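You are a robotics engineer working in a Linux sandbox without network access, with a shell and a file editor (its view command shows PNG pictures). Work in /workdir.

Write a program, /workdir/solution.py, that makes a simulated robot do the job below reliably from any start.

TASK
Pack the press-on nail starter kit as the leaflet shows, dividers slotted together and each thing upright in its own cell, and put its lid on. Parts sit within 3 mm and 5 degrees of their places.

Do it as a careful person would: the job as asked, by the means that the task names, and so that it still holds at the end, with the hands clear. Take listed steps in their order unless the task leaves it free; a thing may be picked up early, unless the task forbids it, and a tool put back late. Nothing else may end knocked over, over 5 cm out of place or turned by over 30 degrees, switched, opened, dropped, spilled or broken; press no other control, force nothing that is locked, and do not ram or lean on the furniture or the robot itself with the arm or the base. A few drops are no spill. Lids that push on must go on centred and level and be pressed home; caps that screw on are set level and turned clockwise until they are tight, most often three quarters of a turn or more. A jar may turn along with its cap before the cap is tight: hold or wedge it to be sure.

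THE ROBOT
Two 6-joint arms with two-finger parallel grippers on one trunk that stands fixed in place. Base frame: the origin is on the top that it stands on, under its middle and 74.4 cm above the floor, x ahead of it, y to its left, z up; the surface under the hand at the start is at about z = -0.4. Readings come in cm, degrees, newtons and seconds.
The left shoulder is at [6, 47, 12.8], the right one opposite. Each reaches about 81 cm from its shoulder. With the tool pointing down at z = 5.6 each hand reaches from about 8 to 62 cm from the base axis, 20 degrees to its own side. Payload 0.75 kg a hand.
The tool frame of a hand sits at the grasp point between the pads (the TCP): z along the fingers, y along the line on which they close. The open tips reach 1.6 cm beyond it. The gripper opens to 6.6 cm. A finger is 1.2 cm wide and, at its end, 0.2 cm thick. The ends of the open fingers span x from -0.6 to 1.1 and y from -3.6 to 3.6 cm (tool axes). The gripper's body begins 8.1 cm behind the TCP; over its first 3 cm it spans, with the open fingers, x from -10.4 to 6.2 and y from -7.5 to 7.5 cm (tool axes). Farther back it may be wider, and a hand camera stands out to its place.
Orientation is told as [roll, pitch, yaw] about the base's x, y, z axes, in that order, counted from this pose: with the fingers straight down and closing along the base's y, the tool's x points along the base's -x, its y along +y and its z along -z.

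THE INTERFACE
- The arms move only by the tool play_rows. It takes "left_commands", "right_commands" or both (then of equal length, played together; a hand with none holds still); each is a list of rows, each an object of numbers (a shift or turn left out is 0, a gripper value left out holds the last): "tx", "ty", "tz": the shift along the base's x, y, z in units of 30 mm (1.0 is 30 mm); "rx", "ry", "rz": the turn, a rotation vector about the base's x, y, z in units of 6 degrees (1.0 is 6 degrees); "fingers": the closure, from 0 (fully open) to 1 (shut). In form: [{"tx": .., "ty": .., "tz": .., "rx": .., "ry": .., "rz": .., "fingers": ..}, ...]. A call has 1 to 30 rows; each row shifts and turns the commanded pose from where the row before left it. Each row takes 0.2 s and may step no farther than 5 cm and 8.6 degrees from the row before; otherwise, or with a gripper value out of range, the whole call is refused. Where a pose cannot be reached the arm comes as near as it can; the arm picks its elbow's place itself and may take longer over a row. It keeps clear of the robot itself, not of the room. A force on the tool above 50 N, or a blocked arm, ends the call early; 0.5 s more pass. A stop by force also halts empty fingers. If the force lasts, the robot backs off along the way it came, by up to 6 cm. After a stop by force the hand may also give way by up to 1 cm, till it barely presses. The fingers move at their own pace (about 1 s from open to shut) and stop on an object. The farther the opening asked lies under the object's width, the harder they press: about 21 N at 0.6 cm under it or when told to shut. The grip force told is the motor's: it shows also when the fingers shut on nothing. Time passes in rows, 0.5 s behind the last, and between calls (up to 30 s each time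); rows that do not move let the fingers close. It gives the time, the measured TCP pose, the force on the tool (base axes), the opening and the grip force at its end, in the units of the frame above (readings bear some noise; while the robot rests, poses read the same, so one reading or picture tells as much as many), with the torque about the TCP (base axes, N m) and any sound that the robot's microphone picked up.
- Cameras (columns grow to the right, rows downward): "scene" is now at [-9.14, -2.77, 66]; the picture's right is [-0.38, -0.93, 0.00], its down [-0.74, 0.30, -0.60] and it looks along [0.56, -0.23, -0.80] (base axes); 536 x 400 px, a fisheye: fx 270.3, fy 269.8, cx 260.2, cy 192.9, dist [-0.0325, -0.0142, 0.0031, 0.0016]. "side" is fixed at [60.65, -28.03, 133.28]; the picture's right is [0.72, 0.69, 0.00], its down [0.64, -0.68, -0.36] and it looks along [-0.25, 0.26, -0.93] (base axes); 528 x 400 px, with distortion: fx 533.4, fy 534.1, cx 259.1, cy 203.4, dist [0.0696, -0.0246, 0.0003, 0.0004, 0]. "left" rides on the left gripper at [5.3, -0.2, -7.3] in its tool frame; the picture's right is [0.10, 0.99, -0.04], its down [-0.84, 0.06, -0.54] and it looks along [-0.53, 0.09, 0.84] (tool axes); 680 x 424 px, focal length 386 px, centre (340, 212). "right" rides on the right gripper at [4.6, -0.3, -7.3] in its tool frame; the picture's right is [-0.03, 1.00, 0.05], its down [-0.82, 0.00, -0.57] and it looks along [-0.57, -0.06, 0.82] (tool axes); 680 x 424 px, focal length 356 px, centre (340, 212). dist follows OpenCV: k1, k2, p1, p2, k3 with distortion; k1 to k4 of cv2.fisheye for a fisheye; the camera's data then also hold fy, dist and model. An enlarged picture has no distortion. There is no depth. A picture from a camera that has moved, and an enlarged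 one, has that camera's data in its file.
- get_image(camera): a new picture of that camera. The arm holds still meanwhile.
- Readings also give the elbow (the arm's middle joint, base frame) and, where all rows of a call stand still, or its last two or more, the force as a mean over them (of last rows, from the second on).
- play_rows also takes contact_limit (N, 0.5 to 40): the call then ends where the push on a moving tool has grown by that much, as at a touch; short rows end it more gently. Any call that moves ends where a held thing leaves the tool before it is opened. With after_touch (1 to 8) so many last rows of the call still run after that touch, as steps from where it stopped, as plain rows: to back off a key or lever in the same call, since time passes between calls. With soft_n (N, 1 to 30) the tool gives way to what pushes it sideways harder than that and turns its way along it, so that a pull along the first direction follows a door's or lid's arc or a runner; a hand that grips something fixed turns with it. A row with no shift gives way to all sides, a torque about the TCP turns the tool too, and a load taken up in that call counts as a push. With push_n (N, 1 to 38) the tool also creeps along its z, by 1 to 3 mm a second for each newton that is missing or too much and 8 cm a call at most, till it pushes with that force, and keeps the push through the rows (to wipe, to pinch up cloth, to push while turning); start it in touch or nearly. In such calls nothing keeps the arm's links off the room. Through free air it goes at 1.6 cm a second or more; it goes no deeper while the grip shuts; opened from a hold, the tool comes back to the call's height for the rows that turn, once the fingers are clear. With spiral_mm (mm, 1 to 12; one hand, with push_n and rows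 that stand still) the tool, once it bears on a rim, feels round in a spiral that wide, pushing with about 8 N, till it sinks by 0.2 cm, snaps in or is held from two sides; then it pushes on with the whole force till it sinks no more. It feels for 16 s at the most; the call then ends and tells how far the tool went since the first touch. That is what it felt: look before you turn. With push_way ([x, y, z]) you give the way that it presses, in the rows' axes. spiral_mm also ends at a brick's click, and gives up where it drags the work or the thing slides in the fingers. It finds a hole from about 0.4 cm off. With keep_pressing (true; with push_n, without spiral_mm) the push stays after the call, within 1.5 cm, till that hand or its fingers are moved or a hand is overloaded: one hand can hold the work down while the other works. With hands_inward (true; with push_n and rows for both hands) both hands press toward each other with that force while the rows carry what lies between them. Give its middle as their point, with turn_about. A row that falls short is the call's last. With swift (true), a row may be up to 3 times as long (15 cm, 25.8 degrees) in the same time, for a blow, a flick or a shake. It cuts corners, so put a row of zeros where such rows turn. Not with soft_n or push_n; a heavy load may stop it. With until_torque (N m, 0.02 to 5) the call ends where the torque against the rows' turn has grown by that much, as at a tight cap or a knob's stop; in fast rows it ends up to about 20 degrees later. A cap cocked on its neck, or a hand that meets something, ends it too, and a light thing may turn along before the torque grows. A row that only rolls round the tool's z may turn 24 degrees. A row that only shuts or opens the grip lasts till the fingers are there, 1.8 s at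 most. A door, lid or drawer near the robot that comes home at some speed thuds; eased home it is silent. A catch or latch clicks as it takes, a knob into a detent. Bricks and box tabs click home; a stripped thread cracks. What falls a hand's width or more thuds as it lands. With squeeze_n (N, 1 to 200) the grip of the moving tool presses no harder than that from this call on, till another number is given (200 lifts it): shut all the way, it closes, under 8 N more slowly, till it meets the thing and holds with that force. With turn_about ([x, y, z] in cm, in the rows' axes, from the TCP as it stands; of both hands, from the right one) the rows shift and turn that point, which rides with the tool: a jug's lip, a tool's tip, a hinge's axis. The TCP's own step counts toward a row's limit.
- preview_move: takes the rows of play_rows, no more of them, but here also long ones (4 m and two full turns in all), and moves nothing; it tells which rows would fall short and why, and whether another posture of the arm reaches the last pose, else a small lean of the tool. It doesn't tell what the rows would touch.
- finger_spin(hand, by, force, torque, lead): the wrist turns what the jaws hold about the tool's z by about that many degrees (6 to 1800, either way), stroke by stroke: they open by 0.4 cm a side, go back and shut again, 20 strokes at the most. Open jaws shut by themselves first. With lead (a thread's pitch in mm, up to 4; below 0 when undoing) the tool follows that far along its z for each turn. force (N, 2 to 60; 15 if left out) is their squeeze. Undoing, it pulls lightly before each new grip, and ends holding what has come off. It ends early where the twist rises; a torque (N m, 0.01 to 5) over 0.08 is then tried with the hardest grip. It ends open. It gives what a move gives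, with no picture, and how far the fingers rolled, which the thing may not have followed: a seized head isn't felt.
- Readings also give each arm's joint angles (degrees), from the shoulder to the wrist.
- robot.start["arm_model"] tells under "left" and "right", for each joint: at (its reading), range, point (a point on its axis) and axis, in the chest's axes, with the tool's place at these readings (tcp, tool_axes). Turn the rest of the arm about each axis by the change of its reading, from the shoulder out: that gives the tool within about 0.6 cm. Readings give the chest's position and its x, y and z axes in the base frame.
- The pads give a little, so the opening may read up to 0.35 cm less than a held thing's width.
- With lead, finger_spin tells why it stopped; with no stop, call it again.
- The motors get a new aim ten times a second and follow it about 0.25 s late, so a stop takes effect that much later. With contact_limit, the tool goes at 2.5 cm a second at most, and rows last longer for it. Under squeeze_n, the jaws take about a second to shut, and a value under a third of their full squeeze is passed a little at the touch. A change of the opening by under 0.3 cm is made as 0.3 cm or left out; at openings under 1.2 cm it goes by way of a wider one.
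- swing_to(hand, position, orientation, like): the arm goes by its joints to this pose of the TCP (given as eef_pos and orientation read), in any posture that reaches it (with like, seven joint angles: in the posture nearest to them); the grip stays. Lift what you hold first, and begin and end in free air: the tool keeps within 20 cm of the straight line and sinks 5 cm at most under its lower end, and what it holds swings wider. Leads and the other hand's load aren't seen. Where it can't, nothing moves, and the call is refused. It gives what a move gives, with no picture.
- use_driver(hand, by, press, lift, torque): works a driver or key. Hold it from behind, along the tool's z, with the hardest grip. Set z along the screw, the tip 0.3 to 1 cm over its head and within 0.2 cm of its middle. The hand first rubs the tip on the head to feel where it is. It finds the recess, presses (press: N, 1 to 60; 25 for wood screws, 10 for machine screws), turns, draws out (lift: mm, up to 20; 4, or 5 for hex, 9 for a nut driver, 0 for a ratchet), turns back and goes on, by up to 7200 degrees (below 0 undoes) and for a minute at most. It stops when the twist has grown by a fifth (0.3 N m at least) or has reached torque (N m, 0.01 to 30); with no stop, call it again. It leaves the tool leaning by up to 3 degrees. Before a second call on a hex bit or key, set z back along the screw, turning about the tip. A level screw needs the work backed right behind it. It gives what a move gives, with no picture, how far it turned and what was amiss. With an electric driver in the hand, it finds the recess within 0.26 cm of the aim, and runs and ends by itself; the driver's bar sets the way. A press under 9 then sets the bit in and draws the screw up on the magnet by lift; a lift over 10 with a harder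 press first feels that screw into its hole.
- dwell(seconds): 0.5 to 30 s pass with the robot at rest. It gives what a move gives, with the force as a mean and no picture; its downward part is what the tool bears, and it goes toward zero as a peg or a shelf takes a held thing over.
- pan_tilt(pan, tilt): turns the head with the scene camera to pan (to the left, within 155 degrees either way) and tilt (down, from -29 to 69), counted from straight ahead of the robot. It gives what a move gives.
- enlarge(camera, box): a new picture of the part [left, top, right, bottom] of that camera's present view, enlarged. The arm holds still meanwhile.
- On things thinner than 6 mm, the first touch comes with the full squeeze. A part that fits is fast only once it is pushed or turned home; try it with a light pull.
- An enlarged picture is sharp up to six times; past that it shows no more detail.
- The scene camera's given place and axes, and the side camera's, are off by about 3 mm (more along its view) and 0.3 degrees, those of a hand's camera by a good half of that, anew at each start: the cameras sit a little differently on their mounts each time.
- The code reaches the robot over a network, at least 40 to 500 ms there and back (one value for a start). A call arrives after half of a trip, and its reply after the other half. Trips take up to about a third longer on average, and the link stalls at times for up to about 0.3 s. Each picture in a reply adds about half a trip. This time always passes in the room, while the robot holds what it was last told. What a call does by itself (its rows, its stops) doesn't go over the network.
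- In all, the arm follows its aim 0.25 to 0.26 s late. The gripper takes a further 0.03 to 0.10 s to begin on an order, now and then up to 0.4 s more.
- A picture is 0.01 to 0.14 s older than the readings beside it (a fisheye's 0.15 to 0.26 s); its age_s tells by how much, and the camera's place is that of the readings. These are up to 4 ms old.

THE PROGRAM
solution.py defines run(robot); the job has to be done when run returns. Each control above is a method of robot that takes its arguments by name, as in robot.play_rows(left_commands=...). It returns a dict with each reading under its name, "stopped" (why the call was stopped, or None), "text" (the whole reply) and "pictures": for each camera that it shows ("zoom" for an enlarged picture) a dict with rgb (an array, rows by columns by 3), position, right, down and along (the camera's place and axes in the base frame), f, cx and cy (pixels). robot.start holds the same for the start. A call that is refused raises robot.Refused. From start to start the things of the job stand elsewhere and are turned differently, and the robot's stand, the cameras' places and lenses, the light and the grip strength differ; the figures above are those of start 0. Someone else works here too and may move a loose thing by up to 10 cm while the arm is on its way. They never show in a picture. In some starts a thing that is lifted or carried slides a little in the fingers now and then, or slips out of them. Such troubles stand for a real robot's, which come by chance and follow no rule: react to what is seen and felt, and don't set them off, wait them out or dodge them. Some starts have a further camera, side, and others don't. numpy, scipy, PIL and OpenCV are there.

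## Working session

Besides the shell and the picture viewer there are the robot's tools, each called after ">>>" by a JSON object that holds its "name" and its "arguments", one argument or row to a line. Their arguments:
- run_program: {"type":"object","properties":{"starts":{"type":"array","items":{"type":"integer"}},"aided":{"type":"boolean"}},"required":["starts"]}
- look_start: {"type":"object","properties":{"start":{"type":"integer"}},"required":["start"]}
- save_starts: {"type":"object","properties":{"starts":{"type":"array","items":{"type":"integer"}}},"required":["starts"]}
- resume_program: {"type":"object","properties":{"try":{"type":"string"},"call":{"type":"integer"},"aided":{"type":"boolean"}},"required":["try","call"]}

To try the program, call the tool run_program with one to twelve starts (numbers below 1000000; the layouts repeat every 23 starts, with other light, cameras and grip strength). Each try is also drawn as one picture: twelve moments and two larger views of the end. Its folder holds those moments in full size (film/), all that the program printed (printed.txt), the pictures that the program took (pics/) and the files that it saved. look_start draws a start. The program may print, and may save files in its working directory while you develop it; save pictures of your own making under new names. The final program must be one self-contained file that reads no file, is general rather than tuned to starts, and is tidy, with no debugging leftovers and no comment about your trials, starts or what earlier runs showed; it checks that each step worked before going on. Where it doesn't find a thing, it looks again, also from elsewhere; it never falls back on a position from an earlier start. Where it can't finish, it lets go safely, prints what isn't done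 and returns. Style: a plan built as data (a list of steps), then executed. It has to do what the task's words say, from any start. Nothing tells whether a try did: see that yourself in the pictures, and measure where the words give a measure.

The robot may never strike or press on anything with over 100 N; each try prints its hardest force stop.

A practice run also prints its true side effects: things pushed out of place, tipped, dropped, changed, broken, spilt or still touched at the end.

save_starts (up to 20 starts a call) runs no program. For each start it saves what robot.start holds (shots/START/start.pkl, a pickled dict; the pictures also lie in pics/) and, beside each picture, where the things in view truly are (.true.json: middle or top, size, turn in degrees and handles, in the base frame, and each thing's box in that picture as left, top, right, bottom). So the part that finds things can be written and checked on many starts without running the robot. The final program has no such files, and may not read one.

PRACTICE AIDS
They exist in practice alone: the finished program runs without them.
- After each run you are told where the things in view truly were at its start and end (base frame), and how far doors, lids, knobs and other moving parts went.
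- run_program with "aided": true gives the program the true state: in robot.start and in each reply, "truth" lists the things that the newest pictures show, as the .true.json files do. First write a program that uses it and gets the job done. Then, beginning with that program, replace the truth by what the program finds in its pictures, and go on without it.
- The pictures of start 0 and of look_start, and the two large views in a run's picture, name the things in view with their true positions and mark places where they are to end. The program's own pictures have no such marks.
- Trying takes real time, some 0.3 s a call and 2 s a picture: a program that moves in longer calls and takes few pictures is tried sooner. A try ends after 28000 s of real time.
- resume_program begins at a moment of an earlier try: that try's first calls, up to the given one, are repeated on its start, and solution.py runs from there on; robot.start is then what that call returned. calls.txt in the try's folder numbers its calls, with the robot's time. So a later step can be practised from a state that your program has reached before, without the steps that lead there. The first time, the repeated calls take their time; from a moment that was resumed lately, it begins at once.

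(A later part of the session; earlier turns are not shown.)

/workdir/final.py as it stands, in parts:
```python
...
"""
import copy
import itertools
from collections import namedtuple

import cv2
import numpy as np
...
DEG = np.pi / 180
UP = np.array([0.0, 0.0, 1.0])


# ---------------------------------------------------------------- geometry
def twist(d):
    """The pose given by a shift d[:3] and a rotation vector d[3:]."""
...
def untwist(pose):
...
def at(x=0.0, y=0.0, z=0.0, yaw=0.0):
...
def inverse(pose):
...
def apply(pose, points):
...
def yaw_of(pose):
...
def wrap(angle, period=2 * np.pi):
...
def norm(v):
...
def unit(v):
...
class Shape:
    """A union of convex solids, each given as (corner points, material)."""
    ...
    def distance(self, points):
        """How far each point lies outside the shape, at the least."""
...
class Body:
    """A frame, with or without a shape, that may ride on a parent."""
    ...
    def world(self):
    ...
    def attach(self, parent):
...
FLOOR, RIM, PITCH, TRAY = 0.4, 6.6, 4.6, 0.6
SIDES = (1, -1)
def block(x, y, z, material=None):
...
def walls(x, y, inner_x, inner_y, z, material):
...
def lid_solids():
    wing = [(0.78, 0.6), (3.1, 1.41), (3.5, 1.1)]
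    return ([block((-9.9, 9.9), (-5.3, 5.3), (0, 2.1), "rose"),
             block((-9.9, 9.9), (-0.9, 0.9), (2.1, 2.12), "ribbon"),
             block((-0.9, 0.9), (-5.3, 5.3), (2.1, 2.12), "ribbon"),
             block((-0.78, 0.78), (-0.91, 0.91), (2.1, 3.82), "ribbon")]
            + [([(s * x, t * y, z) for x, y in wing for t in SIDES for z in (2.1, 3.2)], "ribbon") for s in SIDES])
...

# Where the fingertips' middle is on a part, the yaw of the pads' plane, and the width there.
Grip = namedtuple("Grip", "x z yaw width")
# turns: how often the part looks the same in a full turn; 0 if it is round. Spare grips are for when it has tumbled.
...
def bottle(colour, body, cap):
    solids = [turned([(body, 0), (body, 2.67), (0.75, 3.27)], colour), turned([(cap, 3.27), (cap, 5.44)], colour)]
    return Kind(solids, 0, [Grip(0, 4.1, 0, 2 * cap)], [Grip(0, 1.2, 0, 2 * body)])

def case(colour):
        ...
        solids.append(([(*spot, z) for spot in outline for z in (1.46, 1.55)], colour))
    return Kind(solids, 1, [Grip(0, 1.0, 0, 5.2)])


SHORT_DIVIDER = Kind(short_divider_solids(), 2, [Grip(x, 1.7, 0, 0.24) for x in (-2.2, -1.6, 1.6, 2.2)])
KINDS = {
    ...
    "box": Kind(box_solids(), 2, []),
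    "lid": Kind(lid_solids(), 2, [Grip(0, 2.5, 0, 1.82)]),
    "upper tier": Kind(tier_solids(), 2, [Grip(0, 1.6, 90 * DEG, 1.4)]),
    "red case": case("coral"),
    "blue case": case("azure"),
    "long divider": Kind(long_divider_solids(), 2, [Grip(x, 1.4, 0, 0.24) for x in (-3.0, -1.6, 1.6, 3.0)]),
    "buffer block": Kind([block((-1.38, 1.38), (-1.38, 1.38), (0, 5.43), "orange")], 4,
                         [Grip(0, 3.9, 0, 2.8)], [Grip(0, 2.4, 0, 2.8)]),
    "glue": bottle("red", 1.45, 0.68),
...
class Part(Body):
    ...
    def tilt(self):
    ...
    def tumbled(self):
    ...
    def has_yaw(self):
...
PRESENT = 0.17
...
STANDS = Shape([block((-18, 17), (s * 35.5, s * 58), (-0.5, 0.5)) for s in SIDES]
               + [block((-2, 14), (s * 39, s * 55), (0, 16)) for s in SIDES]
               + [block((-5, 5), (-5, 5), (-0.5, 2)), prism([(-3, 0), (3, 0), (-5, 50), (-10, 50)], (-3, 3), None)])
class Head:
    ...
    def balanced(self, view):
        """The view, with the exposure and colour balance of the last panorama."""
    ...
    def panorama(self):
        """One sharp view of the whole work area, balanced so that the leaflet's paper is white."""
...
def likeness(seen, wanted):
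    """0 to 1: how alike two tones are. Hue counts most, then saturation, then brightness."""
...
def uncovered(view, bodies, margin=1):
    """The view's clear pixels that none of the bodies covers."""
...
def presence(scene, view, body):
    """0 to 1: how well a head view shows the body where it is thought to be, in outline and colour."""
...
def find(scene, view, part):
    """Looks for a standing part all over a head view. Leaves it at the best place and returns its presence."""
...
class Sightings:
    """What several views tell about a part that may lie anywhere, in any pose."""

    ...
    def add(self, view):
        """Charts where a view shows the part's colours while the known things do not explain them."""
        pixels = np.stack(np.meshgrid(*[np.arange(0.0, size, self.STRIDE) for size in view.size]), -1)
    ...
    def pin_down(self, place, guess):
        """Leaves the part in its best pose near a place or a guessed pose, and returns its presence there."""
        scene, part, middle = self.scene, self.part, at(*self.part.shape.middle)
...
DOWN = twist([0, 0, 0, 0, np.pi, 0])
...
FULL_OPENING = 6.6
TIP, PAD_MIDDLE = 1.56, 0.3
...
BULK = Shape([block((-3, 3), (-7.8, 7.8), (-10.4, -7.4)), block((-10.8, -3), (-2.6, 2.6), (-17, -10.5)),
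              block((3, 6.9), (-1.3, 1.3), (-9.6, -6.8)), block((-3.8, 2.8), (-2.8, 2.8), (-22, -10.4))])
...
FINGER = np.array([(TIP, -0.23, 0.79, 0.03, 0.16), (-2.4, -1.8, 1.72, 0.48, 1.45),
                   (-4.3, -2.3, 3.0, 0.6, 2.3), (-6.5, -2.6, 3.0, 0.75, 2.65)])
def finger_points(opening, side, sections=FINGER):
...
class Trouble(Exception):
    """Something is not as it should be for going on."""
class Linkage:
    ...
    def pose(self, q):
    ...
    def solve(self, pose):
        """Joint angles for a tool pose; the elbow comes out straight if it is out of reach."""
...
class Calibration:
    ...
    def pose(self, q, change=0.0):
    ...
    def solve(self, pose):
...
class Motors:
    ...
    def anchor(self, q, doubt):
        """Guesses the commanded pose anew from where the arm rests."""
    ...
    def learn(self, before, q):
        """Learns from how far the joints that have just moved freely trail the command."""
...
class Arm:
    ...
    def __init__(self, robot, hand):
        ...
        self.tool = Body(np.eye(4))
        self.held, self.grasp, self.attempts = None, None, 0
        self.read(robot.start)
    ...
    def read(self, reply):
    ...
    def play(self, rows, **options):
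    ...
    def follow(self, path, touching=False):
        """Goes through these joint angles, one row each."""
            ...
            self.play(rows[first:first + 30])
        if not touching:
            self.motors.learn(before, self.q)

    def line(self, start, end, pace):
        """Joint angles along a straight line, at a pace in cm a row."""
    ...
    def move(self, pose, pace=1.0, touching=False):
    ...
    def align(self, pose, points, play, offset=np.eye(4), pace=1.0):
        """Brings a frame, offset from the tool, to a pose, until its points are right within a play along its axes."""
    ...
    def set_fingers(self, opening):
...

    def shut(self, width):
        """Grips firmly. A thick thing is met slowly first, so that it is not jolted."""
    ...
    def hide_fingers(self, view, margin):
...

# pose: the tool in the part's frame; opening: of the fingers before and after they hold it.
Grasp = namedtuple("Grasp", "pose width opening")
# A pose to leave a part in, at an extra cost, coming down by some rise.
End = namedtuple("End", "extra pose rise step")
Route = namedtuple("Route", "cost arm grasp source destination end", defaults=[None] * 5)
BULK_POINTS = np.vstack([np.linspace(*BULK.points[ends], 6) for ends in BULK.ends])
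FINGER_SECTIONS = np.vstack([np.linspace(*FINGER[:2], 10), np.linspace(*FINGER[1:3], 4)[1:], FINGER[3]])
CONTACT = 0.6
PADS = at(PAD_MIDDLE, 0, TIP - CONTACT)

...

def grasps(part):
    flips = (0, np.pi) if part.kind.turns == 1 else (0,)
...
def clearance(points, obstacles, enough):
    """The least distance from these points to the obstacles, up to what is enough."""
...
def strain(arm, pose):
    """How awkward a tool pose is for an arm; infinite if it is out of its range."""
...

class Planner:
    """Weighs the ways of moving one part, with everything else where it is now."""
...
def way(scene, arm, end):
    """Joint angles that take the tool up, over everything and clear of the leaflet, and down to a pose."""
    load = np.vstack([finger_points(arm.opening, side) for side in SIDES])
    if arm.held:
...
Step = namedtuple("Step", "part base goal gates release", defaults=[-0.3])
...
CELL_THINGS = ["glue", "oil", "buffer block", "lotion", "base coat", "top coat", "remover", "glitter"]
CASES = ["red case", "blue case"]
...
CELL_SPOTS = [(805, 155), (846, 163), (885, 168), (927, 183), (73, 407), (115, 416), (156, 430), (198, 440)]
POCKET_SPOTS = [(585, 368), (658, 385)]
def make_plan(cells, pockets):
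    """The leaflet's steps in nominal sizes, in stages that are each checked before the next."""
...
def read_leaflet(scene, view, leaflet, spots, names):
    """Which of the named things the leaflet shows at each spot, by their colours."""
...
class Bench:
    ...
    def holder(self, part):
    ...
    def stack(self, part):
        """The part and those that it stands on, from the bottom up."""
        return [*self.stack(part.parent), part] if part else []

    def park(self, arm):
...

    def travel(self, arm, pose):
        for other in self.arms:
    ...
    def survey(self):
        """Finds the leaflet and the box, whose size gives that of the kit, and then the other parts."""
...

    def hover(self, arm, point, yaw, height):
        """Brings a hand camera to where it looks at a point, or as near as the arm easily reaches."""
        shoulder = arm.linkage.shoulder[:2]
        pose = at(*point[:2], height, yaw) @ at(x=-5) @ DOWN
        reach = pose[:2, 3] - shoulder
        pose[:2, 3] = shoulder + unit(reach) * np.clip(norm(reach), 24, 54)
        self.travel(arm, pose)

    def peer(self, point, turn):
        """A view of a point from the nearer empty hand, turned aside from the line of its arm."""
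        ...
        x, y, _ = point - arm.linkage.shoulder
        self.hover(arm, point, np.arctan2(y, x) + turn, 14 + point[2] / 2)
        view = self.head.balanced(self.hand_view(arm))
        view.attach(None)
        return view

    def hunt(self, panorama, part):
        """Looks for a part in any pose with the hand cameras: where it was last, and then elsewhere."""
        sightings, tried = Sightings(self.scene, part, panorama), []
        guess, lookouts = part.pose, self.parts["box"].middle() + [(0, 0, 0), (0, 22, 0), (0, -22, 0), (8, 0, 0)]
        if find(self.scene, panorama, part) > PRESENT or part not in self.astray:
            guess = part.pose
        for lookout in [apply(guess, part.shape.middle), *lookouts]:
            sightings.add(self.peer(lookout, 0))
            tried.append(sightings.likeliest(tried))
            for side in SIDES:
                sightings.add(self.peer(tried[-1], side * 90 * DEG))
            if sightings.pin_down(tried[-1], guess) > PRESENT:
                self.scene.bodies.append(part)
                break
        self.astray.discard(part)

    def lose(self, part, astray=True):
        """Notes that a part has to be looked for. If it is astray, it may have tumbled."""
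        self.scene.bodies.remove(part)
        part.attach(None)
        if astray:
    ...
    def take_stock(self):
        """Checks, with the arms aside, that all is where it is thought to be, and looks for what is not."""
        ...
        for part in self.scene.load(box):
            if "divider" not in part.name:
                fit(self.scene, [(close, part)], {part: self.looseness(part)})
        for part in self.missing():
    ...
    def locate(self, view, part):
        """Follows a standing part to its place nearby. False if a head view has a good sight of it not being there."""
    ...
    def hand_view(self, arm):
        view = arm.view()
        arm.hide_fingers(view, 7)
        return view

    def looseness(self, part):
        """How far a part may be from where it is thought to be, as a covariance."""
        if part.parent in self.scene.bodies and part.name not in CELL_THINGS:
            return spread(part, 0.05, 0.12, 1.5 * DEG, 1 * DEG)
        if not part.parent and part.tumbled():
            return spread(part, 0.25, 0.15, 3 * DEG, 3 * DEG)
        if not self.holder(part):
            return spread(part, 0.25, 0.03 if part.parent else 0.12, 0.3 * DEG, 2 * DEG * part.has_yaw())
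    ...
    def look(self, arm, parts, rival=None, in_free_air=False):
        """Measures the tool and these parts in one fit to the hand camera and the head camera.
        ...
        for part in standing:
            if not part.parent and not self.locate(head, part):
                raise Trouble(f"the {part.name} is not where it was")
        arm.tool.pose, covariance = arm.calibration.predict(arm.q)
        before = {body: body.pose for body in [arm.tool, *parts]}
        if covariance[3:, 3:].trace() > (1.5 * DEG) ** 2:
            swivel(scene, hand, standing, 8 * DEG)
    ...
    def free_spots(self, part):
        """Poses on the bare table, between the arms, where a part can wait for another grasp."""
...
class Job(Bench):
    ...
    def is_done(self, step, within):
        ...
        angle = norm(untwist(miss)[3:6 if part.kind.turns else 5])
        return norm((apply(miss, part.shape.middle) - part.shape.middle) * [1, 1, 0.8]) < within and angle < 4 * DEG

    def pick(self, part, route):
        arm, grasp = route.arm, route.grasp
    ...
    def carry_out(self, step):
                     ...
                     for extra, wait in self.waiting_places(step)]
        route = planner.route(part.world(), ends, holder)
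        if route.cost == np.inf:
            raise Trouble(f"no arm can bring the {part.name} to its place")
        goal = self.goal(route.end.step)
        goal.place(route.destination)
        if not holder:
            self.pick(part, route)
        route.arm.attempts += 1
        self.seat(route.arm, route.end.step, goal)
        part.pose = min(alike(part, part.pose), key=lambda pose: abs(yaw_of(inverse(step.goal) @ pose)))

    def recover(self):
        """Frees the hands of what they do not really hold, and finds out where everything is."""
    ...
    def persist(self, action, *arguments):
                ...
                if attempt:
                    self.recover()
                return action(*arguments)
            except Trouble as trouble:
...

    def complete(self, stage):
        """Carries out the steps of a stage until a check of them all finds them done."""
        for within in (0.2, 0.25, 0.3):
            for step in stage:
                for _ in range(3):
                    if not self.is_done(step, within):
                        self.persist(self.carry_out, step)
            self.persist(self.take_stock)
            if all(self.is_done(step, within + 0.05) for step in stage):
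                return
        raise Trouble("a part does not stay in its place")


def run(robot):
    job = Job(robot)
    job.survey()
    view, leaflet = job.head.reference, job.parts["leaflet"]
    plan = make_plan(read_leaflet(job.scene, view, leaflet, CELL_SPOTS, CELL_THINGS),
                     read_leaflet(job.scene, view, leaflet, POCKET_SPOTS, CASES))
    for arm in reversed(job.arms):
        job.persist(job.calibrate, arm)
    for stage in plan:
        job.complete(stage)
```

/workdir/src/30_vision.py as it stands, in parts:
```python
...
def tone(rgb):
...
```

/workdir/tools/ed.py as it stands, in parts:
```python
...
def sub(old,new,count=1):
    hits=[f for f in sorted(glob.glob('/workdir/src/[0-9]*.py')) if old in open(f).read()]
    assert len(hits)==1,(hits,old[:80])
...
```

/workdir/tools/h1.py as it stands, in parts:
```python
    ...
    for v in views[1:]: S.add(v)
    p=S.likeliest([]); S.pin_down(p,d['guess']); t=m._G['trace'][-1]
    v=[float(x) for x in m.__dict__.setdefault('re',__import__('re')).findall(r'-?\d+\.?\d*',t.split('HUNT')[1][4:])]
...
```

```bash
cd /workdir && cat > src/37_hunt.py <<'E'


class Sightings:
    """What several views tell about a part that may lie anywhere, in any pose."""

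    STRIDE = 3
    # The change of tone of a glossy thing inside the box.
    MIRRORED = np.array([-0.35, 0.12, 0.08])

    def __init__(self, scene, part, panorama):
        self.scene, self.part, self.charts = scene, part, {}
        self.random = np.random.default_rng(0)
        faces = np.vstack([scene.tones[material] for material in sorted(set(part.shape.materials))])
        self.tones = faces if part.kind.turns else np.vstack([faces, faces + self.MIRRORED])
        self.commonness = [0.08 + 10 * likeness(tone(panorama.rgb[::9, ::9]), face).mean() for face in self.tones]
        self.add(panorama)

    def add(self, view):
        """Charts where a view shows the part's colours while the known things do not explain them."""
        for solid in STANDS.solids:
            view.hide(solid, 8)
        pixels = np.stack(np.meshgrid(*[np.arange(0.0, size, self.STRIDE) for size in view.size]), -1)
        depth, expected = self.scene.render(view, pixels.reshape(-1, 2), self.scene.bodies)
        seen = tone(lookup(view.rgb, pixels))
        explained = np.max([likeness(seen, np.roll(expected.reshape(seen.shape), shift, (0, 1)))
                            for shift in square_grid(2, 2)], 0)
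        alike = [likeness(seen, face) for face in self.tones]
        marks = np.max([own / (own + 3 * explained + common) for own, common in zip(alike, self.commonness)], 0)
        marks -= 0.15 * explained + 0.25 * np.exp(-10 * np.max(alike, 0))
        marks *= lookup(uncovered(view, [body for body in self.scene.bodies if body.name == "leaflet"]), pixels)
        self.charts[view] = np.dstack([marks, np.minimum(depth, 200).reshape(marks.shape)]).astype(np.float32)

    def likeliest(self, near, tried):
        """The place where the views best agree on the part, rather near one point and away from those tried."""
        spans = zip([*MAP_CORNER, self.scene.table + 0.5], [*MAP_SIZE, 12])
        points = np.stack(np.meshgrid(*[np.arange(low, low + size, 0.7) for low, size in spans]), -1)
        votes = 0
        for view, chart in self.charts.items():
            marks, depth = np.moveaxis(lookup(chart, view.project(points) / self.STRIDE), -1, 0)
            votes += marks * (norm(points - view.world()[:3, 3]) < depth)
        blur = self.part.shape.radius / 3
        scores = ndimage.gaussian_filter(np.maximum(votes, 0) ** 3, (blur, blur, 1)) / (20 + norm(points - near))
        for place in tried:
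            scores[norm(points - place) < 2] = 0
        return points.reshape(-1, 3)[scores.argmax()]

    def outlines(self, place, groups=8, members=48):
        """Poses near a place in which the part best covers its colours, by several random searches."""
        shape, random, count = self.part.shape, self.random, groups * members
        samples = random.uniform(shape.low, shape.high, (6000, 3))
        samples = 0.95 * (samples[np.abs(shape.distance(samples) + 0.15) < 0.15][:220] - shape.middle)
        windows = []
        for view, chart in self.charts.items():
            cell = shape.radius / 7 * view.f / norm(place - view.world()[:3, 3])
            pixels = view.project(place) + cell * (square_grid(16, 1)[:, None] + square_grid(0.35, 0.33))
            marks, depth = lookup(chart, pixels / self.STRIDE).T
            windows += [(view, cell, marks.mean(0), np.median(depth, 0))] * bool(marks.any())

        def cover(turns, places):
            points = samples @ turns.transpose(0, 2, 1) + places[:, None]
            total = 20 * np.minimum(points[..., 2].min(1) - self.scene.table, 0)
            for view, cell, marks, depth in windows:
                cells = np.clip((view.project(points) - view.project(place)) / cell + 16.5, 0, 32).astype(int) @ [1, 33]
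                shown = norm(points - view.world()[:3, 3]) < depth[cells] + 0.2
                covered = np.zeros((count, len(marks)), np.float32)
                covered[np.nonzero(shown)[0], cells[shown]] = 1
                total += covered @ marks
            return total

        turns, places = Rotation.random(count, random).as_matrix(), np.tile(place, (count, 1))
        scores = cover(turns, places)
        for turn, size in enumerate(np.geomspace(1, 0.1, 50)):
            new_turns = Rotation.from_rotvec(random.normal(0, 0.3 * size, places.shape)).as_matrix() @ turns
            new_places = places + random.normal(0, 0.2 * shape.radius * size, places.shape)
            new_scores = cover(new_turns, new_places)
            better = new_scores > scores
            turns[better], places[better], scores[better] = new_turns[better], new_places[better], new_scores[better]
            if turn >= 12 and turn % 3 == 0:
                ranks = np.argsort(-scores.reshape(groups, members)) + members * np.arange(groups)[:, None]
                kept = np.repeat(ranks[:, :members // 2], 2)
                turns, places, scores = turns[kept], places[kept], scores[kept]
        self.debug = np.sort(scores[::members])[::-1]
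        return [at(*places[k]) @ block_diag(turns[k], 1) @ at(*-shape.middle)
                for k in members * np.argsort(-scores[::members])]

    def pin_down(self, place, guess):
        """Leaves the part in its best pose near a place or a guessed pose, and returns its presence there."""
        scene, part, middle = self.scene, self.part, at(*self.part.shape.middle)
        poses = self.outlines(place)
        poses += [pose @ middle @ twist([0, 0, 0, *np.pi * axis]) @ inverse(middle) for pose in poses[:2] for axis in np.eye(3)]
        poses += [at(*(poses[0] @ middle)[:2, 3], scene.table + FLOOR, yaw_of(poses[0])), guess]
        best = (0.0, guess)
        for part.pose in poses:
            for reaches in ((12, 8), (6, 4, 3, 2)):
                fit(scene, [(view, part) for view in self.charts], {part: spread(part, 0.4, 0.4, 0.15, 0.15)}, reaches)
            shown = np.mean(sorted(presence(scene, view, part) for view in self.charts)[-3:])
            best = max(best, (shown, part.pose), key=lambda entry: entry[0])
        part.pose = best[1]
        if not part.tumbled() or not part.kind.turns:
            x, y = part.pose[:2, 0 if part.kind.turns else 2]
            lean = twist([0, 0, 0, 0, part.tilt() * part.tumbled(), 0])
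            part.pose = at(*part.middle(), np.arctan2(y, x)) @ lean @ inverse(middle)
        return best[0]
E
sed -i 's/p=S.likeliest(\[\])/p=S.likeliest(m.apply(d["guess"],part.shape.middle),[])/' tools/h1.py; sh tools/build.sh; time (python3 tools/h1.py 11 12 13 15 16 > /tmp/a.txt & python3 tools/h1.py 17 18 20 21 > /tmp/b.txt; wait); cat /tmp/a.txt /tmp/b.txt
```

```text
1861 final.py
11/0264 glu p46 t0/0 e1 | 11/0355 oil p44 t90/91 e2 | 11/0454 lot p53 t90/91 e1 | 11/0688 upp p43 t29/28 e1 | 11/0796 blu p57 t179/0 e152 | 12/0341 buf p60 t90/90 e2 | 12/0438 bas p51 t83/84 e1 | 12/0556 rem p46 t92/92 e2 | 12/0656 upp p64 t0/0 e2 | 13/0506 bas p28 t40/46 e3 | 13/0638 rem p37 t91/92 e3 | 13/0800 upp p60 t0/0 e3 | 13/0874 red p58 t179/180 e1 | 15/0422 top p57 t0/0 e3 | 15/0515 rem p45 t0/0 e5 | 15/0576 gli p61 t0/0 e3 | 15/0714 red p55 t179/0 e2 | 15/0780 blu p48 t179/0 e74 | 15/0852 lid p43 t180/180 e2 | 16/0362 buf p59 t131/131 e1 | 16/0531 bas p26 t6/0 e3 | 16/0645 rem p41 t92/92 e1 | 16/0738 gli p62 t0/0 e1 | 16/0889 red p43 t6/6 e1 | 16/0957 blu p53 t179/0 e130
17/0290 buf p48 t179/0 e2 | 17/0357 lot p48 t166/164 e1 | 17/0627 rem p42 t33/32 e2 | 18/0314 glu p44 t0/0 e1 | 18/0379 oil p43 t0/0 e1 | 18/0535 bas p25 t10/0 e5 | 18/0841 red p48 t8/9 e1 | 20/0232 glu p28 t0/0 e1 | 20/0397 oil p43 t0/0 e1 | 20/0533 bas p64 t0/0 e1 | 20/0641 rem p39 t92/92 e1 | 21/0227 glu p42 t84/84 e2 | 21/0323 oil p62 t0/0 e3 | 21/0444 bas p66 t0/0 e2 | 21/0562 gli p58 t0/0 e2 | 21/0636 upp p69 t0/0 e2 | 21/0737 blu p51 t0/0 e90 | 21/0813 lid p74 t30/30 e2
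real	1m28.277s
user	2m40.383s
sys	0m1.300s
```

```bash
cd /workdir/tools && cat > e9.py <<'E'
from ed import *
# ---- finder
sub('''        best = (0.0, guess)
        for part.pose in poses:''','''        found = []
        for part.pose in poses:''')
sub('''            best = max(best, (shown, part.pose), key=lambda entry: entry[0])
        part.pose = best[1]
        if not part.tumbled() or''','''            detail = sum(support(view, scene.edges(view, part)).sum() for view in self.charts)
            found.append((shown * detail ** 0.35, shown, part.pose))
        _, shown, part.pose = max(found, key=lambda entry: entry[0])
        if part.name == "buffer block" and part.pose[2, 2] < 0:
            part.pose = part.pose @ flips[0]
        if not part.tumbled() or''')
sub('''        poses += [pose @ middle @ twist([0, 0, 0, *np.pi * axis]) @ inverse(middle) for pose in poses[:2] for axis in np.eye(3)]
''','''        flips = [middle @ twist([0, 0, 0, *np.pi * axis]) @ inverse(middle) for axis in np.eye(3)]
        poses += [pose @ flip for pose in poses[:2] for flip in flips]
''')
sub('''@ lean @ inverse(middle)
        return best[0]''','''@ lean @ inverse(middle)
        return shown''')
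# ---- grips
sub('''# Where the fingertips' middle is on a part, the yaw of the pads' plane, and the width there.
Grip = namedtuple("Grip", "x z yaw width")''','''# spot: a frame between the pads, with y across them and z toward the wrist; depth: how far the tips reach past it.
Grip = namedtuple("Grip", "spot width depth", defaults=[0.6])
EDGE_GRIP = Grip(twist([2.4, 0, 1.585, 90 * DEG, 0, 0]), 3.17, 0.22)''')
sub("[Grip(0, 4.1, 0, 2 * cap)], [Grip(0, 1.2, 0, 2 * body)]","[Grip(at(z=4.7), 2 * cap)], [Grip(at(z=z), 2 * body) for z in (0.7, 1.8)]")
sub("[Grip(0, 1.0, 0, 5.2)])","[Grip(at(z=1.6), 5.2)], [Grip(at(2.2 * side, 0, 0.6), 5.2) for side in SIDES])")
sub("[Grip(x, 1.7, 0, 0.24) for x in (-2.2, -1.6, 1.6, 2.2)])","[Grip(at(x, 0, 2.3), 0.24) for x in (-2.2, -1.6, 1.6, 2.2)], [EDGE_GRIP])")
sub("[Grip(0, 2.5, 0, 1.82)])","[Grip(at(z=3.1), 1.82)], [Grip(at(0, 5.13, 0.6), 0.35)])")
sub("[Grip(0, 1.6, 90 * DEG, 1.4)]","[Grip(at(z=2.2, yaw=90 * DEG), 1.4)]")
sub("[Grip(x, 1.4, 0, 0.24) for x in (-3.0, -1.6, 1.6, 3.0)])","[Grip(at(x, 0, 2), 0.24) for x in (-3, -1.6, 1.6, 3)], [EDGE_GRIP])")
sub("[Grip(0, 3.9, 0, 2.8)], [Grip(0, 2.4, 0, 2.8)]","[Grip(at(z=4.5), 2.8)], [Grip(at(z=z), 2.8) for z in (1.2, 2.7)]")
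sub('''    return ([block((-9.9, 9.9), (-5.3, 5.3), (0, 2.1), "rose"),
             block((-9.9, 9.9), (-0.9, 0.9), (2.1, 2.12), "ribbon"),
             block((-0.9, 0.9), (-5.3, 5.3), (2.1, 2.12), "ribbon"),
             block((-0.78, 0.78), (-0.91, 0.91), (2.1, 3.82), "ribbon")]''','''    return (walls(9.9, 5.3, 9.56, 4.96, (0, 1.7), "rose")
            + [block((-9.9, 9.9), (-5.3, 5.3), (1.7, 2.1), "rose"),
               block((-9.9, 9.9), (-0.9, 0.9), (2.1, 2.12), "ribbon"),
               block((-0.9, 0.9), (-5.3, 5.3), (2.1, 2.12), "ribbon"),
               block((-0.78, 0.78), (-0.91, 0.91), (2.1, 3.82), "ribbon")]''')
sub('''CONTACT = 0.6
PADS = at(PAD_MIDDLE, 0, TIP - CONTACT)''','''PADS = at(PAD_MIDDLE, 0, TIP - 0.6)''')
sub('''# pose: the tool in the part's frame; opening: of the fingers before and after they hold it.
Grasp = namedtuple("Grasp", "pose width opening")''','''# pose: the tool in the part's frame; opening: of the fingers before and after they hold it; squeeze: in N.
Grasp = namedtuple("Grasp", "pose width opening squeeze")''')
redef('def grasps(part):','''
def both_fingers(opening, sections=FINGER_SECTIONS):
    return np.vstack([finger_points(opening, side, sections) for side in SIDES])


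def grasps(part, any_way):
    """The ways of holding a part: from above by its grips, or any way that its shape allows."""
    flips = (0, np.pi) if part.kind.turns == 1 or any_way and part.kind.turns == 2 else (0,)
    grips, tilts = part.kind.grips, (0, 12, -12, 24, -24, 34, -34)
    if any_way:
        grips, tilts = grips + part.kind.spare_grips, range(-180, 180, 10)
    for grip, flip, tilt in itertools.product(grips, flips, tilts):
        spot = at(*(part.scale - 1) * grip.spot[:3, 3]) @ grip.spot @ at(yaw=flip)
        pose = spot @ twist([0, 0, 0, 0, tilt * DEG, 0]) @ DOWN @ at(-PAD_MIDDLE, 0, grip.depth - TIP)
        width = grip.width * part.scale
        if part.shape.distance(apply(pose, np.vstack([both_fingers(width + 0.2), BULK_POINTS]))).min() > 0:
            yield Grasp(pose, width, max(width + 0.7, 1.3), 6 if grip is EDGE_GRIP else 200)
''')
redef('class Planner:','''
def gripper_shape(opening):
    return Shape([(solid, None) for solid in BULK.solids]
                 + [(finger_points(opening, side, ends), None) for side in SIDES for ends in zip(FINGER, FINGER[1:])])


def crowding(pose, opening, obstacles):
    """How poor a tool pose is for the room that it leaves; infinite if there is none."""
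    finger_room = clearance(apply(pose, both_fingers(opening)), obstacles, 0.6)
    bulk_room = clearance(apply(pose, BULK_POINTS), obstacles, 2.5)
    if finger_room < -0.15 or bulk_room < 0.6:
        return np.inf
    return ((0.6 - finger_room) / 0.4) ** 4 + (2.5 - bulk_room) ** 2


class Planner:
    """Weighs the ways of moving one part, with everything else where it is now."""

    def __init__(self, scene, arms, part):
        self.arms, self.part, self.costs = arms, part, {}
        table = Body(at(z=scene.table), Shape([block((-20, 90), (-70, 70), (-5, -0.2))]))
        self.obstacles = scene.others(part) + [Body(np.eye(4), STANDS), table]

    def cost(self, arm, pose, opening, rise):
        """How poor a pose is for gripping or letting go, if the tool must rise so far from it."""
        key = (arm.hand, pose.round(3).tobytes(), opening, rise)
        if key not in self.costs:
            lean = np.arccos(np.clip(-pose[2, 2], -1, 1))
            cost = max(strain(arm, pose), strain(arm, at(z=rise) @ pose)) if lean < 62 * DEG else np.inf
            if cost < np.inf:
                housing_in_view = max(unit(pose[:2, 3] + [9, 0]) @ unit(pose[:2, 0]) + 0.4, 0)
                cost += crowding(pose, opening, self.obstacles) + (lean / (28 * DEG)) ** 2
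                cost += 1.2 * housing_in_view ** 2 + 0.1 * (1 + pose[0, 0])
            self.costs[key] = cost
        return self.costs[key]

    def best_end(self, arm, grasp, ends):
        """The least cost of a grasp at any of the ends, with the part's pose and the end for it."""
        return min(((end.extra + self.cost(arm, pose @ grasp.pose, grasp.opening, end.rise), pose, end)
                    for end in ends for pose in alike(self.part, end.pose)), key=first)

    def takes(self, source, holder):
        """The beginnings of all routes from a pose, the cheapest first."""
        if holder:
            return [Route(0, holder, holder.grasp._replace(pose=inverse(self.part.pose)), source)]
        routes = []
        for arm, grasp in itertools.product(self.arms, grasps(self.part, source[2, 2] < np.cos(4 * DEG))):
            cost, start, _ = self.best_end(arm, grasp, [End(0, source, 7.0, None)])
            routes += [Route(cost, arm, grasp, start)] * (cost < np.inf)
        return sorted(routes, key=first)

    def finished(self, take, ends):
        cost, destination, end = self.best_end(take.arm, take.grasp, ends)
        return take._replace(cost=take.cost + cost, destination=destination, end=end)

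    def route(self, source, ends, holder=None):
        """The best arm and grasp for taking the part from a pose to one of the ends."""
        best = Route(np.inf)
        for take in self.takes(source, holder):
            if take.cost < best.cost:
                best = min(best, self.finished(take, ends), key=first)
        return best

    def relay(self, source, ends, holder=None):
        """The best route on which one hand holds the part out in the air, and the other takes it on."""
        best, onward = Route(np.inf), {}
        meeting = at(23, 0, 13 + self.part.shape.radius)
        for give in self.takes(source, holder)[:40]:
            taker = next(arm for arm in self.arms if arm is not give.arm)
            if taker not in onward:
                onward[taker] = [self.finished(Route(0, taker, grasp), ends) for grasp in grasps(self.part, False)]
            giver = Body(give.grasp.pose, gripper_shape(give.grasp.opening))
            for route, turn in itertools.product(onward[taker], alike(self.part, np.eye(4))):
                tool = turn @ route.grasp.pose
                if give.cost + route.cost < best.cost and abs(tool[:3, 2] @ giver.pose[:3, 2]) < 0.6:
                    up = -unit(tool[:3, 2] + giver.pose[:3, 2])
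                    left = unit(giver.pose[:3, 2] - tool[:3, 2]) * np.sign(taker.linkage.shoulder[1])
                    pose = meeting @ block_diag([np.cross(left, up), left, up], 1) @ at(*-self.part.shape.middle)
                    cost = give.cost + route.cost + crowding(tool, route.grasp.opening, [giver])
                    cost += strain(give.arm, pose @ giver.pose) + strain(taker, pose @ tool)
                    relay = route._replace(cost=cost, source=pose @ turn, before=give._replace(destination=pose))
                    best = min(best, relay, key=first)
        return best._replace(cost=best.cost + 10)
''')
sub('''Route = namedtuple("Route", "cost arm grasp source destination end", defaults=[None] * 5)''','''# before: the other arm's route to the source, if that is in the air.
Route = namedtuple("Route", "cost arm grasp source destination end before", defaults=[None] * 6)''')
sub('''UP = np.array([0.0, 0.0, 1.0])
''','''UP = np.array([0.0, 0.0, 1.0])
FIRST = itemgetter(0)
''')
sub("from collections import namedtuple\n","from collections import namedtuple\nfrom operator import itemgetter\n")
import re
for f in glob.glob('/workdir/src/[0-9]*.py'):
    s=open(f).read(); open(f,'w').write(s.replace('key=lambda entry: entry[0]','key=FIRST').replace('key=first','key=FIRST'))
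sub("    load = np.vstack([finger_points(arm.opening, side) for side in SIDES])","    load = both_fingers(arm.opening, FINGER)")
# ---- arm
redef('    def shut(self, width):','''
    def shut(self, grasp):
        """Grips. A thick thing is met slowly first, so that it is not jolted."""
        for squeeze in (5, grasp.squeeze) if grasp.width > 0.6 else (grasp.squeeze,):
            self.play([{"fingers": 1.0}], squeeze_n=squeeze)

    def grips(self, grasp):
        return max(0.25 * grasp.width, grasp.width - 0.45) < self.opening < grasp.width + 0.3
''')
sub('''        if not touching:
            self.motors.learn(before, self.q)''','''        if np.abs(wrap(self.q - path[-1])).max() > 8 * DEG:
            self.motors.anchor(self.q, 1.0)
            raise Trouble(f"the {self.hand} arm fell short")
        if not touching:
            self.motors.learn(before, self.q)''')
sub("        self.held, self.grasp, self.attempts = None, None, 0","        self.held, self.grasp, self.source, self.attempts = None, None, None, 0")
# ---- bench
redef('    def hover(self, arm, point, yaw, height):','''
    def hover(self, arm, point, yaw, height):
        """Brings a hand camera to where it looks at a point, or as near as the arm easily reaches."""
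        shoulder = arm.linkage.shoulder[:2]
        reach = point[:2] - 5 * np.array([np.cos(yaw), np.sin(yaw)]) - shoulder
        reach = np.maximum(reach, (10, -np.inf))
        self.travel(arm, at(*shoulder + unit(reach) * np.clip(norm(reach), 24, 54), height, yaw) @ DOWN)
''')
sub('''        self.hover(arm, point, np.arctan2(y, x) + turn, 14 + point[2] / 2)
        view = self.head.balanced(self.hand_view(arm))
        view.attach(None)
''','''        self.hover(arm, point, np.arctan2(y, max(x, 10)) + turn, 14 + point[2] / 2)
        view = self.head.balanced(self.hand_view(arm))
        view.attach(None)
        fit(self.scene, [(view, part) for part in self.scene.bodies[1:]], {view: spread(view, 0.1, 0.1, 0.3 * DEG, 0.3 * DEG)})
''')
redef('    def hunt(self, panorama, part):','''
    def hunt(self, panorama, part):
        """Looks for a part in any pose with the hand cameras: where it seems to be, and then elsewhere."""
        sightings, box, tried = Sightings(self.scene, part, panorama), self.parts["box"], []
        guess, lookouts = part.pose, box.middle() + [(0, 0, 0), (0, 22, 0), (0, -22, 0), (8, 0, 0)]
        if find(self.scene, panorama, part) > PRESENT or part not in self.astray:
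            guess = part.pose
        for lookout in [apply(guess, part.shape.middle), *lookouts]:
            sightings.add(self.peer(lookout, 0))
            tried.append(sightings.likeliest(lookout, tried))
            for side in SIDES:
                sightings.add(self.peer(tried[-1], side * 90 * DEG))
            if sightings.pin_down(tried[-1], guess) > 1.3 * PRESENT:
                self.scene.bodies.append(part)
                if np.all(np.abs(apply(inverse(box.pose), part.middle()))[:2] < box.shape.high[:2]):
                    part.attach(box)
                self.astray.add(part)
                return
        part.pose = guess
''')
sub('''        arm.hide_fingers(view, 7)
''','''        arm.hide_fingers(view, 7)
        for other in self.arms:
            if other is not arm and other.held:
                other.hide(view)
''')
sub('''        if part.parent in self.scene.bodies and part.name not in CELL_THINGS:
            return spread(part, 0.05, 0.12, 1.5 * DEG, 1 * DEG)
        if not part.parent and part.tumbled():
            return spread(part, 0.25, 0.15, 3 * DEG, 3 * DEG)
''','''        if part in self.astray:
            return spread(part, 0.25, 0.15, 3 * DEG, 3 * DEG * part.has_yaw())
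        if part.parent in self.scene.bodies and part.name not in CELL_THINGS:
            return spread(part, 0.05, 0.12, 1.5 * DEG, 1 * DEG)
''')
sub('''            if "divider" not in part.name:
                fit(''','''            if "divider" not in part.name and part not in self.astray:
                fit(''')
sub('''            if not part.parent and not self.locate(head, part):
                raise''','''            if not part.parent and part not in self.astray and not self.locate(head, part):
                self.lose(part, astray=False)
                raise''')
sub("        if covariance[3:, 3:].trace() > (1.5 * DEG) ** 2:","        if covariance[3:, 3:].trace() > (1.5 * DEG) ** 2 and standing:")
sub('''        return norm((apply(miss, part.shape.middle) - part.shape.middle) * [1, 1, 0.8]) < within and angle < 4 * DEG''','''        distance = norm((apply(miss, part.shape.middle) - part.shape.middle) * [1, 1, 0.8])
        return distance + 0.08 * (part in self.astray) < within and angle < 4 * DEG''')
redef('    def pick(self, part, route):','''
    def grip(self, part, route):
        """Closes a hand on a part that stands somewhere, or that the other hand holds out."""
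        arm, grasp = route.arm, route.grasp
        part.place(max(alike(part, part.world()), key=lambda pose: np.vdot(pose[:3, :3], route.source[:3, :3])))

        def short_of(distance):
            return part.world() @ grasp.pose @ at(z=-distance)

        tips = both_fingers(grasp.opening, FINGER[:1])
        slant = 1 / max(-short_of(0)[2, 2], 0.7)
        arm.set_fingers(FULL_OPENING)
        self.travel(arm, short_of(5.5 * slant), beside=self.holder(part))
        self.look(arm, self.stack(part))
        arm.set_fingers(grasp.opening)
        arm.align(short_of(2.2 * slant), tips, (0.3, 0.15, 0.4))
        arm.align(short_of(0), tips, (0.15, 0.06 if grasp.width < 1 else 0.1, 0.2), pace=0.6)
        arm.shut(grasp)
        if not arm.grips(grasp):
            if not self.holder(part):
                self.lose(part)
            raise Trouble(f"the fingers did not get the {part.name}")
        part.attach(arm.tool)
        part.pose = twist(untwist(part.pose @ grasp.pose) * [1, 0, 1, 0, 1, 0]) @ inverse(grasp.pose)
        arm.held, arm.grasp, arm.source, arm.attempts = part, grasp, part.world(), 0
        self.astray.discard(part)

    def pick(self, part, route):
        self.grip(part, route)
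        arm, lifted = route.arm, at(z=1.2) @ route.arm.tool.pose
        arm.follow(arm.line(arm.tool.pose, lifted, 0.25) + arm.line(lifted, at(z=3) @ lifted, 0.8))
        self.look(arm, [part], in_free_air=True)

    def hand_over(self, part, route):
        giver = route.before.arm
        self.travel(giver, route.before.destination @ inverse(part.pose))
        self.look(giver, [part], in_free_air=True)
        self.grip(part, route)
        giver.held = None
        giver.set_fingers(giver.grasp.opening)
        giver.move(giver.tool.pose @ at(z=-8), 0.6)
        giver.set_fingers(FULL_OPENING)
        self.look(route.arm, [part], in_free_air=True)
''')
redef('    def travel(self, arm, pose):','''
    def travel(self, arm, pose, beside=None):
        """Brings an arm to a pose, with the other one parked unless it is to stay beside it."""
        for other in self.arms:
            if other not in (arm, beside):
                self.park(other)
        arm.follow(way(self.scene, arm, pose))
''')
sub("        return [*self.stack(part.parent), part] if part else []","        return [*self.stack(part.parent), part] if isinstance(part, Part) else []")
sub('''        route = planner.route(part.world(), ends, holder)
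        if route.cost == np.inf:''','''        route = planner.route(part.world(), ends, holder)
        if route.cost > 20:
            route = min(route, planner.relay(part.world(), ends, holder), key=FIRST)
        if route.cost == np.inf:''')
sub('''        if not holder:
            self.pick(part, route)
''','''        if not holder:
            self.pick(part, route.before or route)
        if route.before:
            self.hand_over(part, route)
''')
redef('    def recover(self):','''
    def achieve(self, step, within):
        for _ in range(3):
            if not self.is_done(step, within):
                self.carry_out(step)

    def free_hands(self):
        """Notes what has slipped away, and draws the empty hands back and opens them."""
        for arm in self.arms:
            arm.read(self.robot.dwell(seconds=0.5))
            if arm.held and arm.opening < max(0.25 * arm.grasp.width, arm.grasp.width - 0.5):
                self.lose(arm.held)
                arm.held = None
            if not arm.held and arm.opening < FULL_OPENING - 0.3:
                arm.set_fingers(max(arm.opening + 0.5, 1.3))
                arm.move(arm.tool.pose @ at(z=-4))
                self.park(arm)
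                arm.set_fingers(FULL_OPENING)

    def put_aside(self):
        """Sets down what the hands hold, on the bare table or where it came from, and parks them."""
        self.free_hands()
        for arm in self.arms:
            if arm.held:
                ends = [End(0, spot, 2.0, None) for spot in self.free_spots(arm.held) or [arm.source]]
                route = Planner(self.scene, self.arms, arm.held).route(arm.held.world(), ends, arm)
                self.travel(arm, (route.destination if route.arm else arm.source) @ inverse(arm.held.pose))
                self.let_go(arm, None)
            self.park(arm)
''')
sub("                    self.recover()\n","                    self.free_hands()\n                    self.take_stock()\n")
redef('    def complete(self, stage):','''
    def complete(self, stage):
        """Carries out the steps of a stage until a check of them all finds them done.

        A step that fails for good is taken up again after the others, which may have been in its way.
        """
        reason = Trouble("a part does not stay in its place")
        for within in (0.2, 0.25, 0.3):
            for step in stage:
                try:
                    self.persist(self.achieve, step, within)
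                except Trouble as trouble:
                    reason = trouble
                    self.put_aside()
            self.persist(self.take_stock)
            if all(self.is_done(step, within + 0.05) for step in stage):
                return
        raise reason
''')
redef('def run(robot):','''
def run(robot):
    job, plan = Job(robot), make_plan(CELL_THINGS, CASES)
    try:
        job.survey()
        view, leaflet = job.head.reference, job.parts["leaflet"]
        plan = make_plan(read_leaflet(job.scene, view, leaflet, CELL_SPOTS, CELL_THINGS),
                         read_leaflet(job.scene, view, leaflet, POCKET_SPOTS, CASES))
        for arm in reversed(job.arms):
            job.persist(job.calibrate, arm)
        while plan:
            job.complete(plan[0])
            plan.pop(0)
    except Trouble as trouble:
        undone = [step.part for stage in plan for step in stage if not job.is_done(step, 0.3)]
        print(f"Stopped because {trouble}. Not packed: {', '.join(undone)}.")
        with contextlib.suppress(Trouble):
            job.persist(job.put_aside)
''')
sub("import copy\n","import contextlib\nimport copy\n")
E
python3 e9.py; cd ..; sh tools/build.sh; (python3 tools/h1.py 11:796 15:714 15:780 15:852 16:957 13:874 17:357 21:813 > /tmp/a.txt &
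cat > tools/p1.py <<'E'
"""plans for the stored tumbled parts, and for flat dividers"""
import sys,time; sys.path.insert(0,'/workdir/tools')
from snap import *
m=module()
class Got(Exception): pass
def show(job,step):
    t=time.time(); R=[]
    job.pick=lambda p,r:R.append(r); job.hand_over=lambda p,r:R.append(r); job.seat=lambda a,s,g:R.append(s.base)
    try: job.carry_out(step)
    except m.Trouble as e: R.append(str(e))
    f=lambda r:'%s c%.1f tilt %.0f z%.1f lean %.0f>%.0f q%s'%(r.arm.hand,r.cost,np.arccos(np.clip(-r.grasp.pose[2,2],-1,1))/m.DEG,(r.grasp.pose@m.PADS)[2,3],np.arccos(-(r.source@r.grasp.pose)[2,2]*.99999)/m.DEG,np.arccos(-(r.destination@r.grasp.pose)[2,2]*.99999)/m.DEG,(r.arm.calibration.solve((r.source if r.before else r.destination)@r.grasp.pose)[3:]/m.DEG).astype(int)) if isinstance(r,m.Route) else r
    print(step.part,*map(f,R),'%.0fs'%(time.time()-t),sep=' | ')
for a in '11:355 11:454 12:341 13:874 15:852 16:957 17:357 18:841'.split():
    r,c=a.split(':'); d=load(f'/workdir/cache/017_start{r}/{int(c):04d}_hunt.pkl'); job,part,views=d['job'],d['part'],d['views']; m._G['job']=job; job.head.reference=views[0]
    S=m.Sightings(job.scene,part,copy.deepcopy(views[0]))
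    for v in views[1:]: S.add(v)
    S.pin_down(S.likeliest(m.apply(d['guess'],part.shape.middle),[]),d['guess']); job.scene.bodies.append(part); job.astray.add(part)
    show(job,m.Step(*d['steps'][part.name]))
for n in ('long divider','short divider 1'):
  for yaw,s in ((0,1),(70,-1),(130,1)):
    d=load(f'/workdir/cache/017_start11/0264_hunt.pkl'); job=d['job']; job.head.reference=d['views'][0]; p=job.parts[n]; p.attach(None); p.pose=m.at(18,20,0.2,yaw*m.DEG)@m.twist([0,0,0,s*np.pi/2,0,0]); show(job,m.Step(*d['steps'][n]))
E
python3 tools/p1.py; wait); cat /tmp/a.txt
```

```text
1979 final.pyTraceback (most recent call last):
  File "/workdir/tools/p1.py", line 14, in <module>
    r,c=a.split(':'); d=load(f'/workdir/cache/017_start{r}/{int(c):04d}_hunt.pkl'); job,part,views=d['job'],d['part'],d['views']; m._G['job']=job; job.head.reference=views[0]
                        ~~~~^^^^^^^^^^^^^^^^^^^^^^^^^^^^^^^^^^^^^^^^^^^^^^^^^^^^^^
  File "/workdir/tools/snap.py", line 18, in load
    d=U(open(f,'rb')).load(); m=sys.modules['sol']
TypeError: Grasp.__new__() missing 1 required positional argument: 'squeeze'
Traceback (most recent call last):
  File "/workdir/tools/h1.py", line 9, in <module>
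    d=load(f); job,part,views=d['job'],d['part'],d['views']; m._G['job']=job
  File "/workdir/tools/snap.py", line 18, in load
    d=U(open(f,'rb')).load(); m=sys.modules['sol']
TypeError: Grasp.__new__() missing 1 required positional argument: 'squeeze'
```

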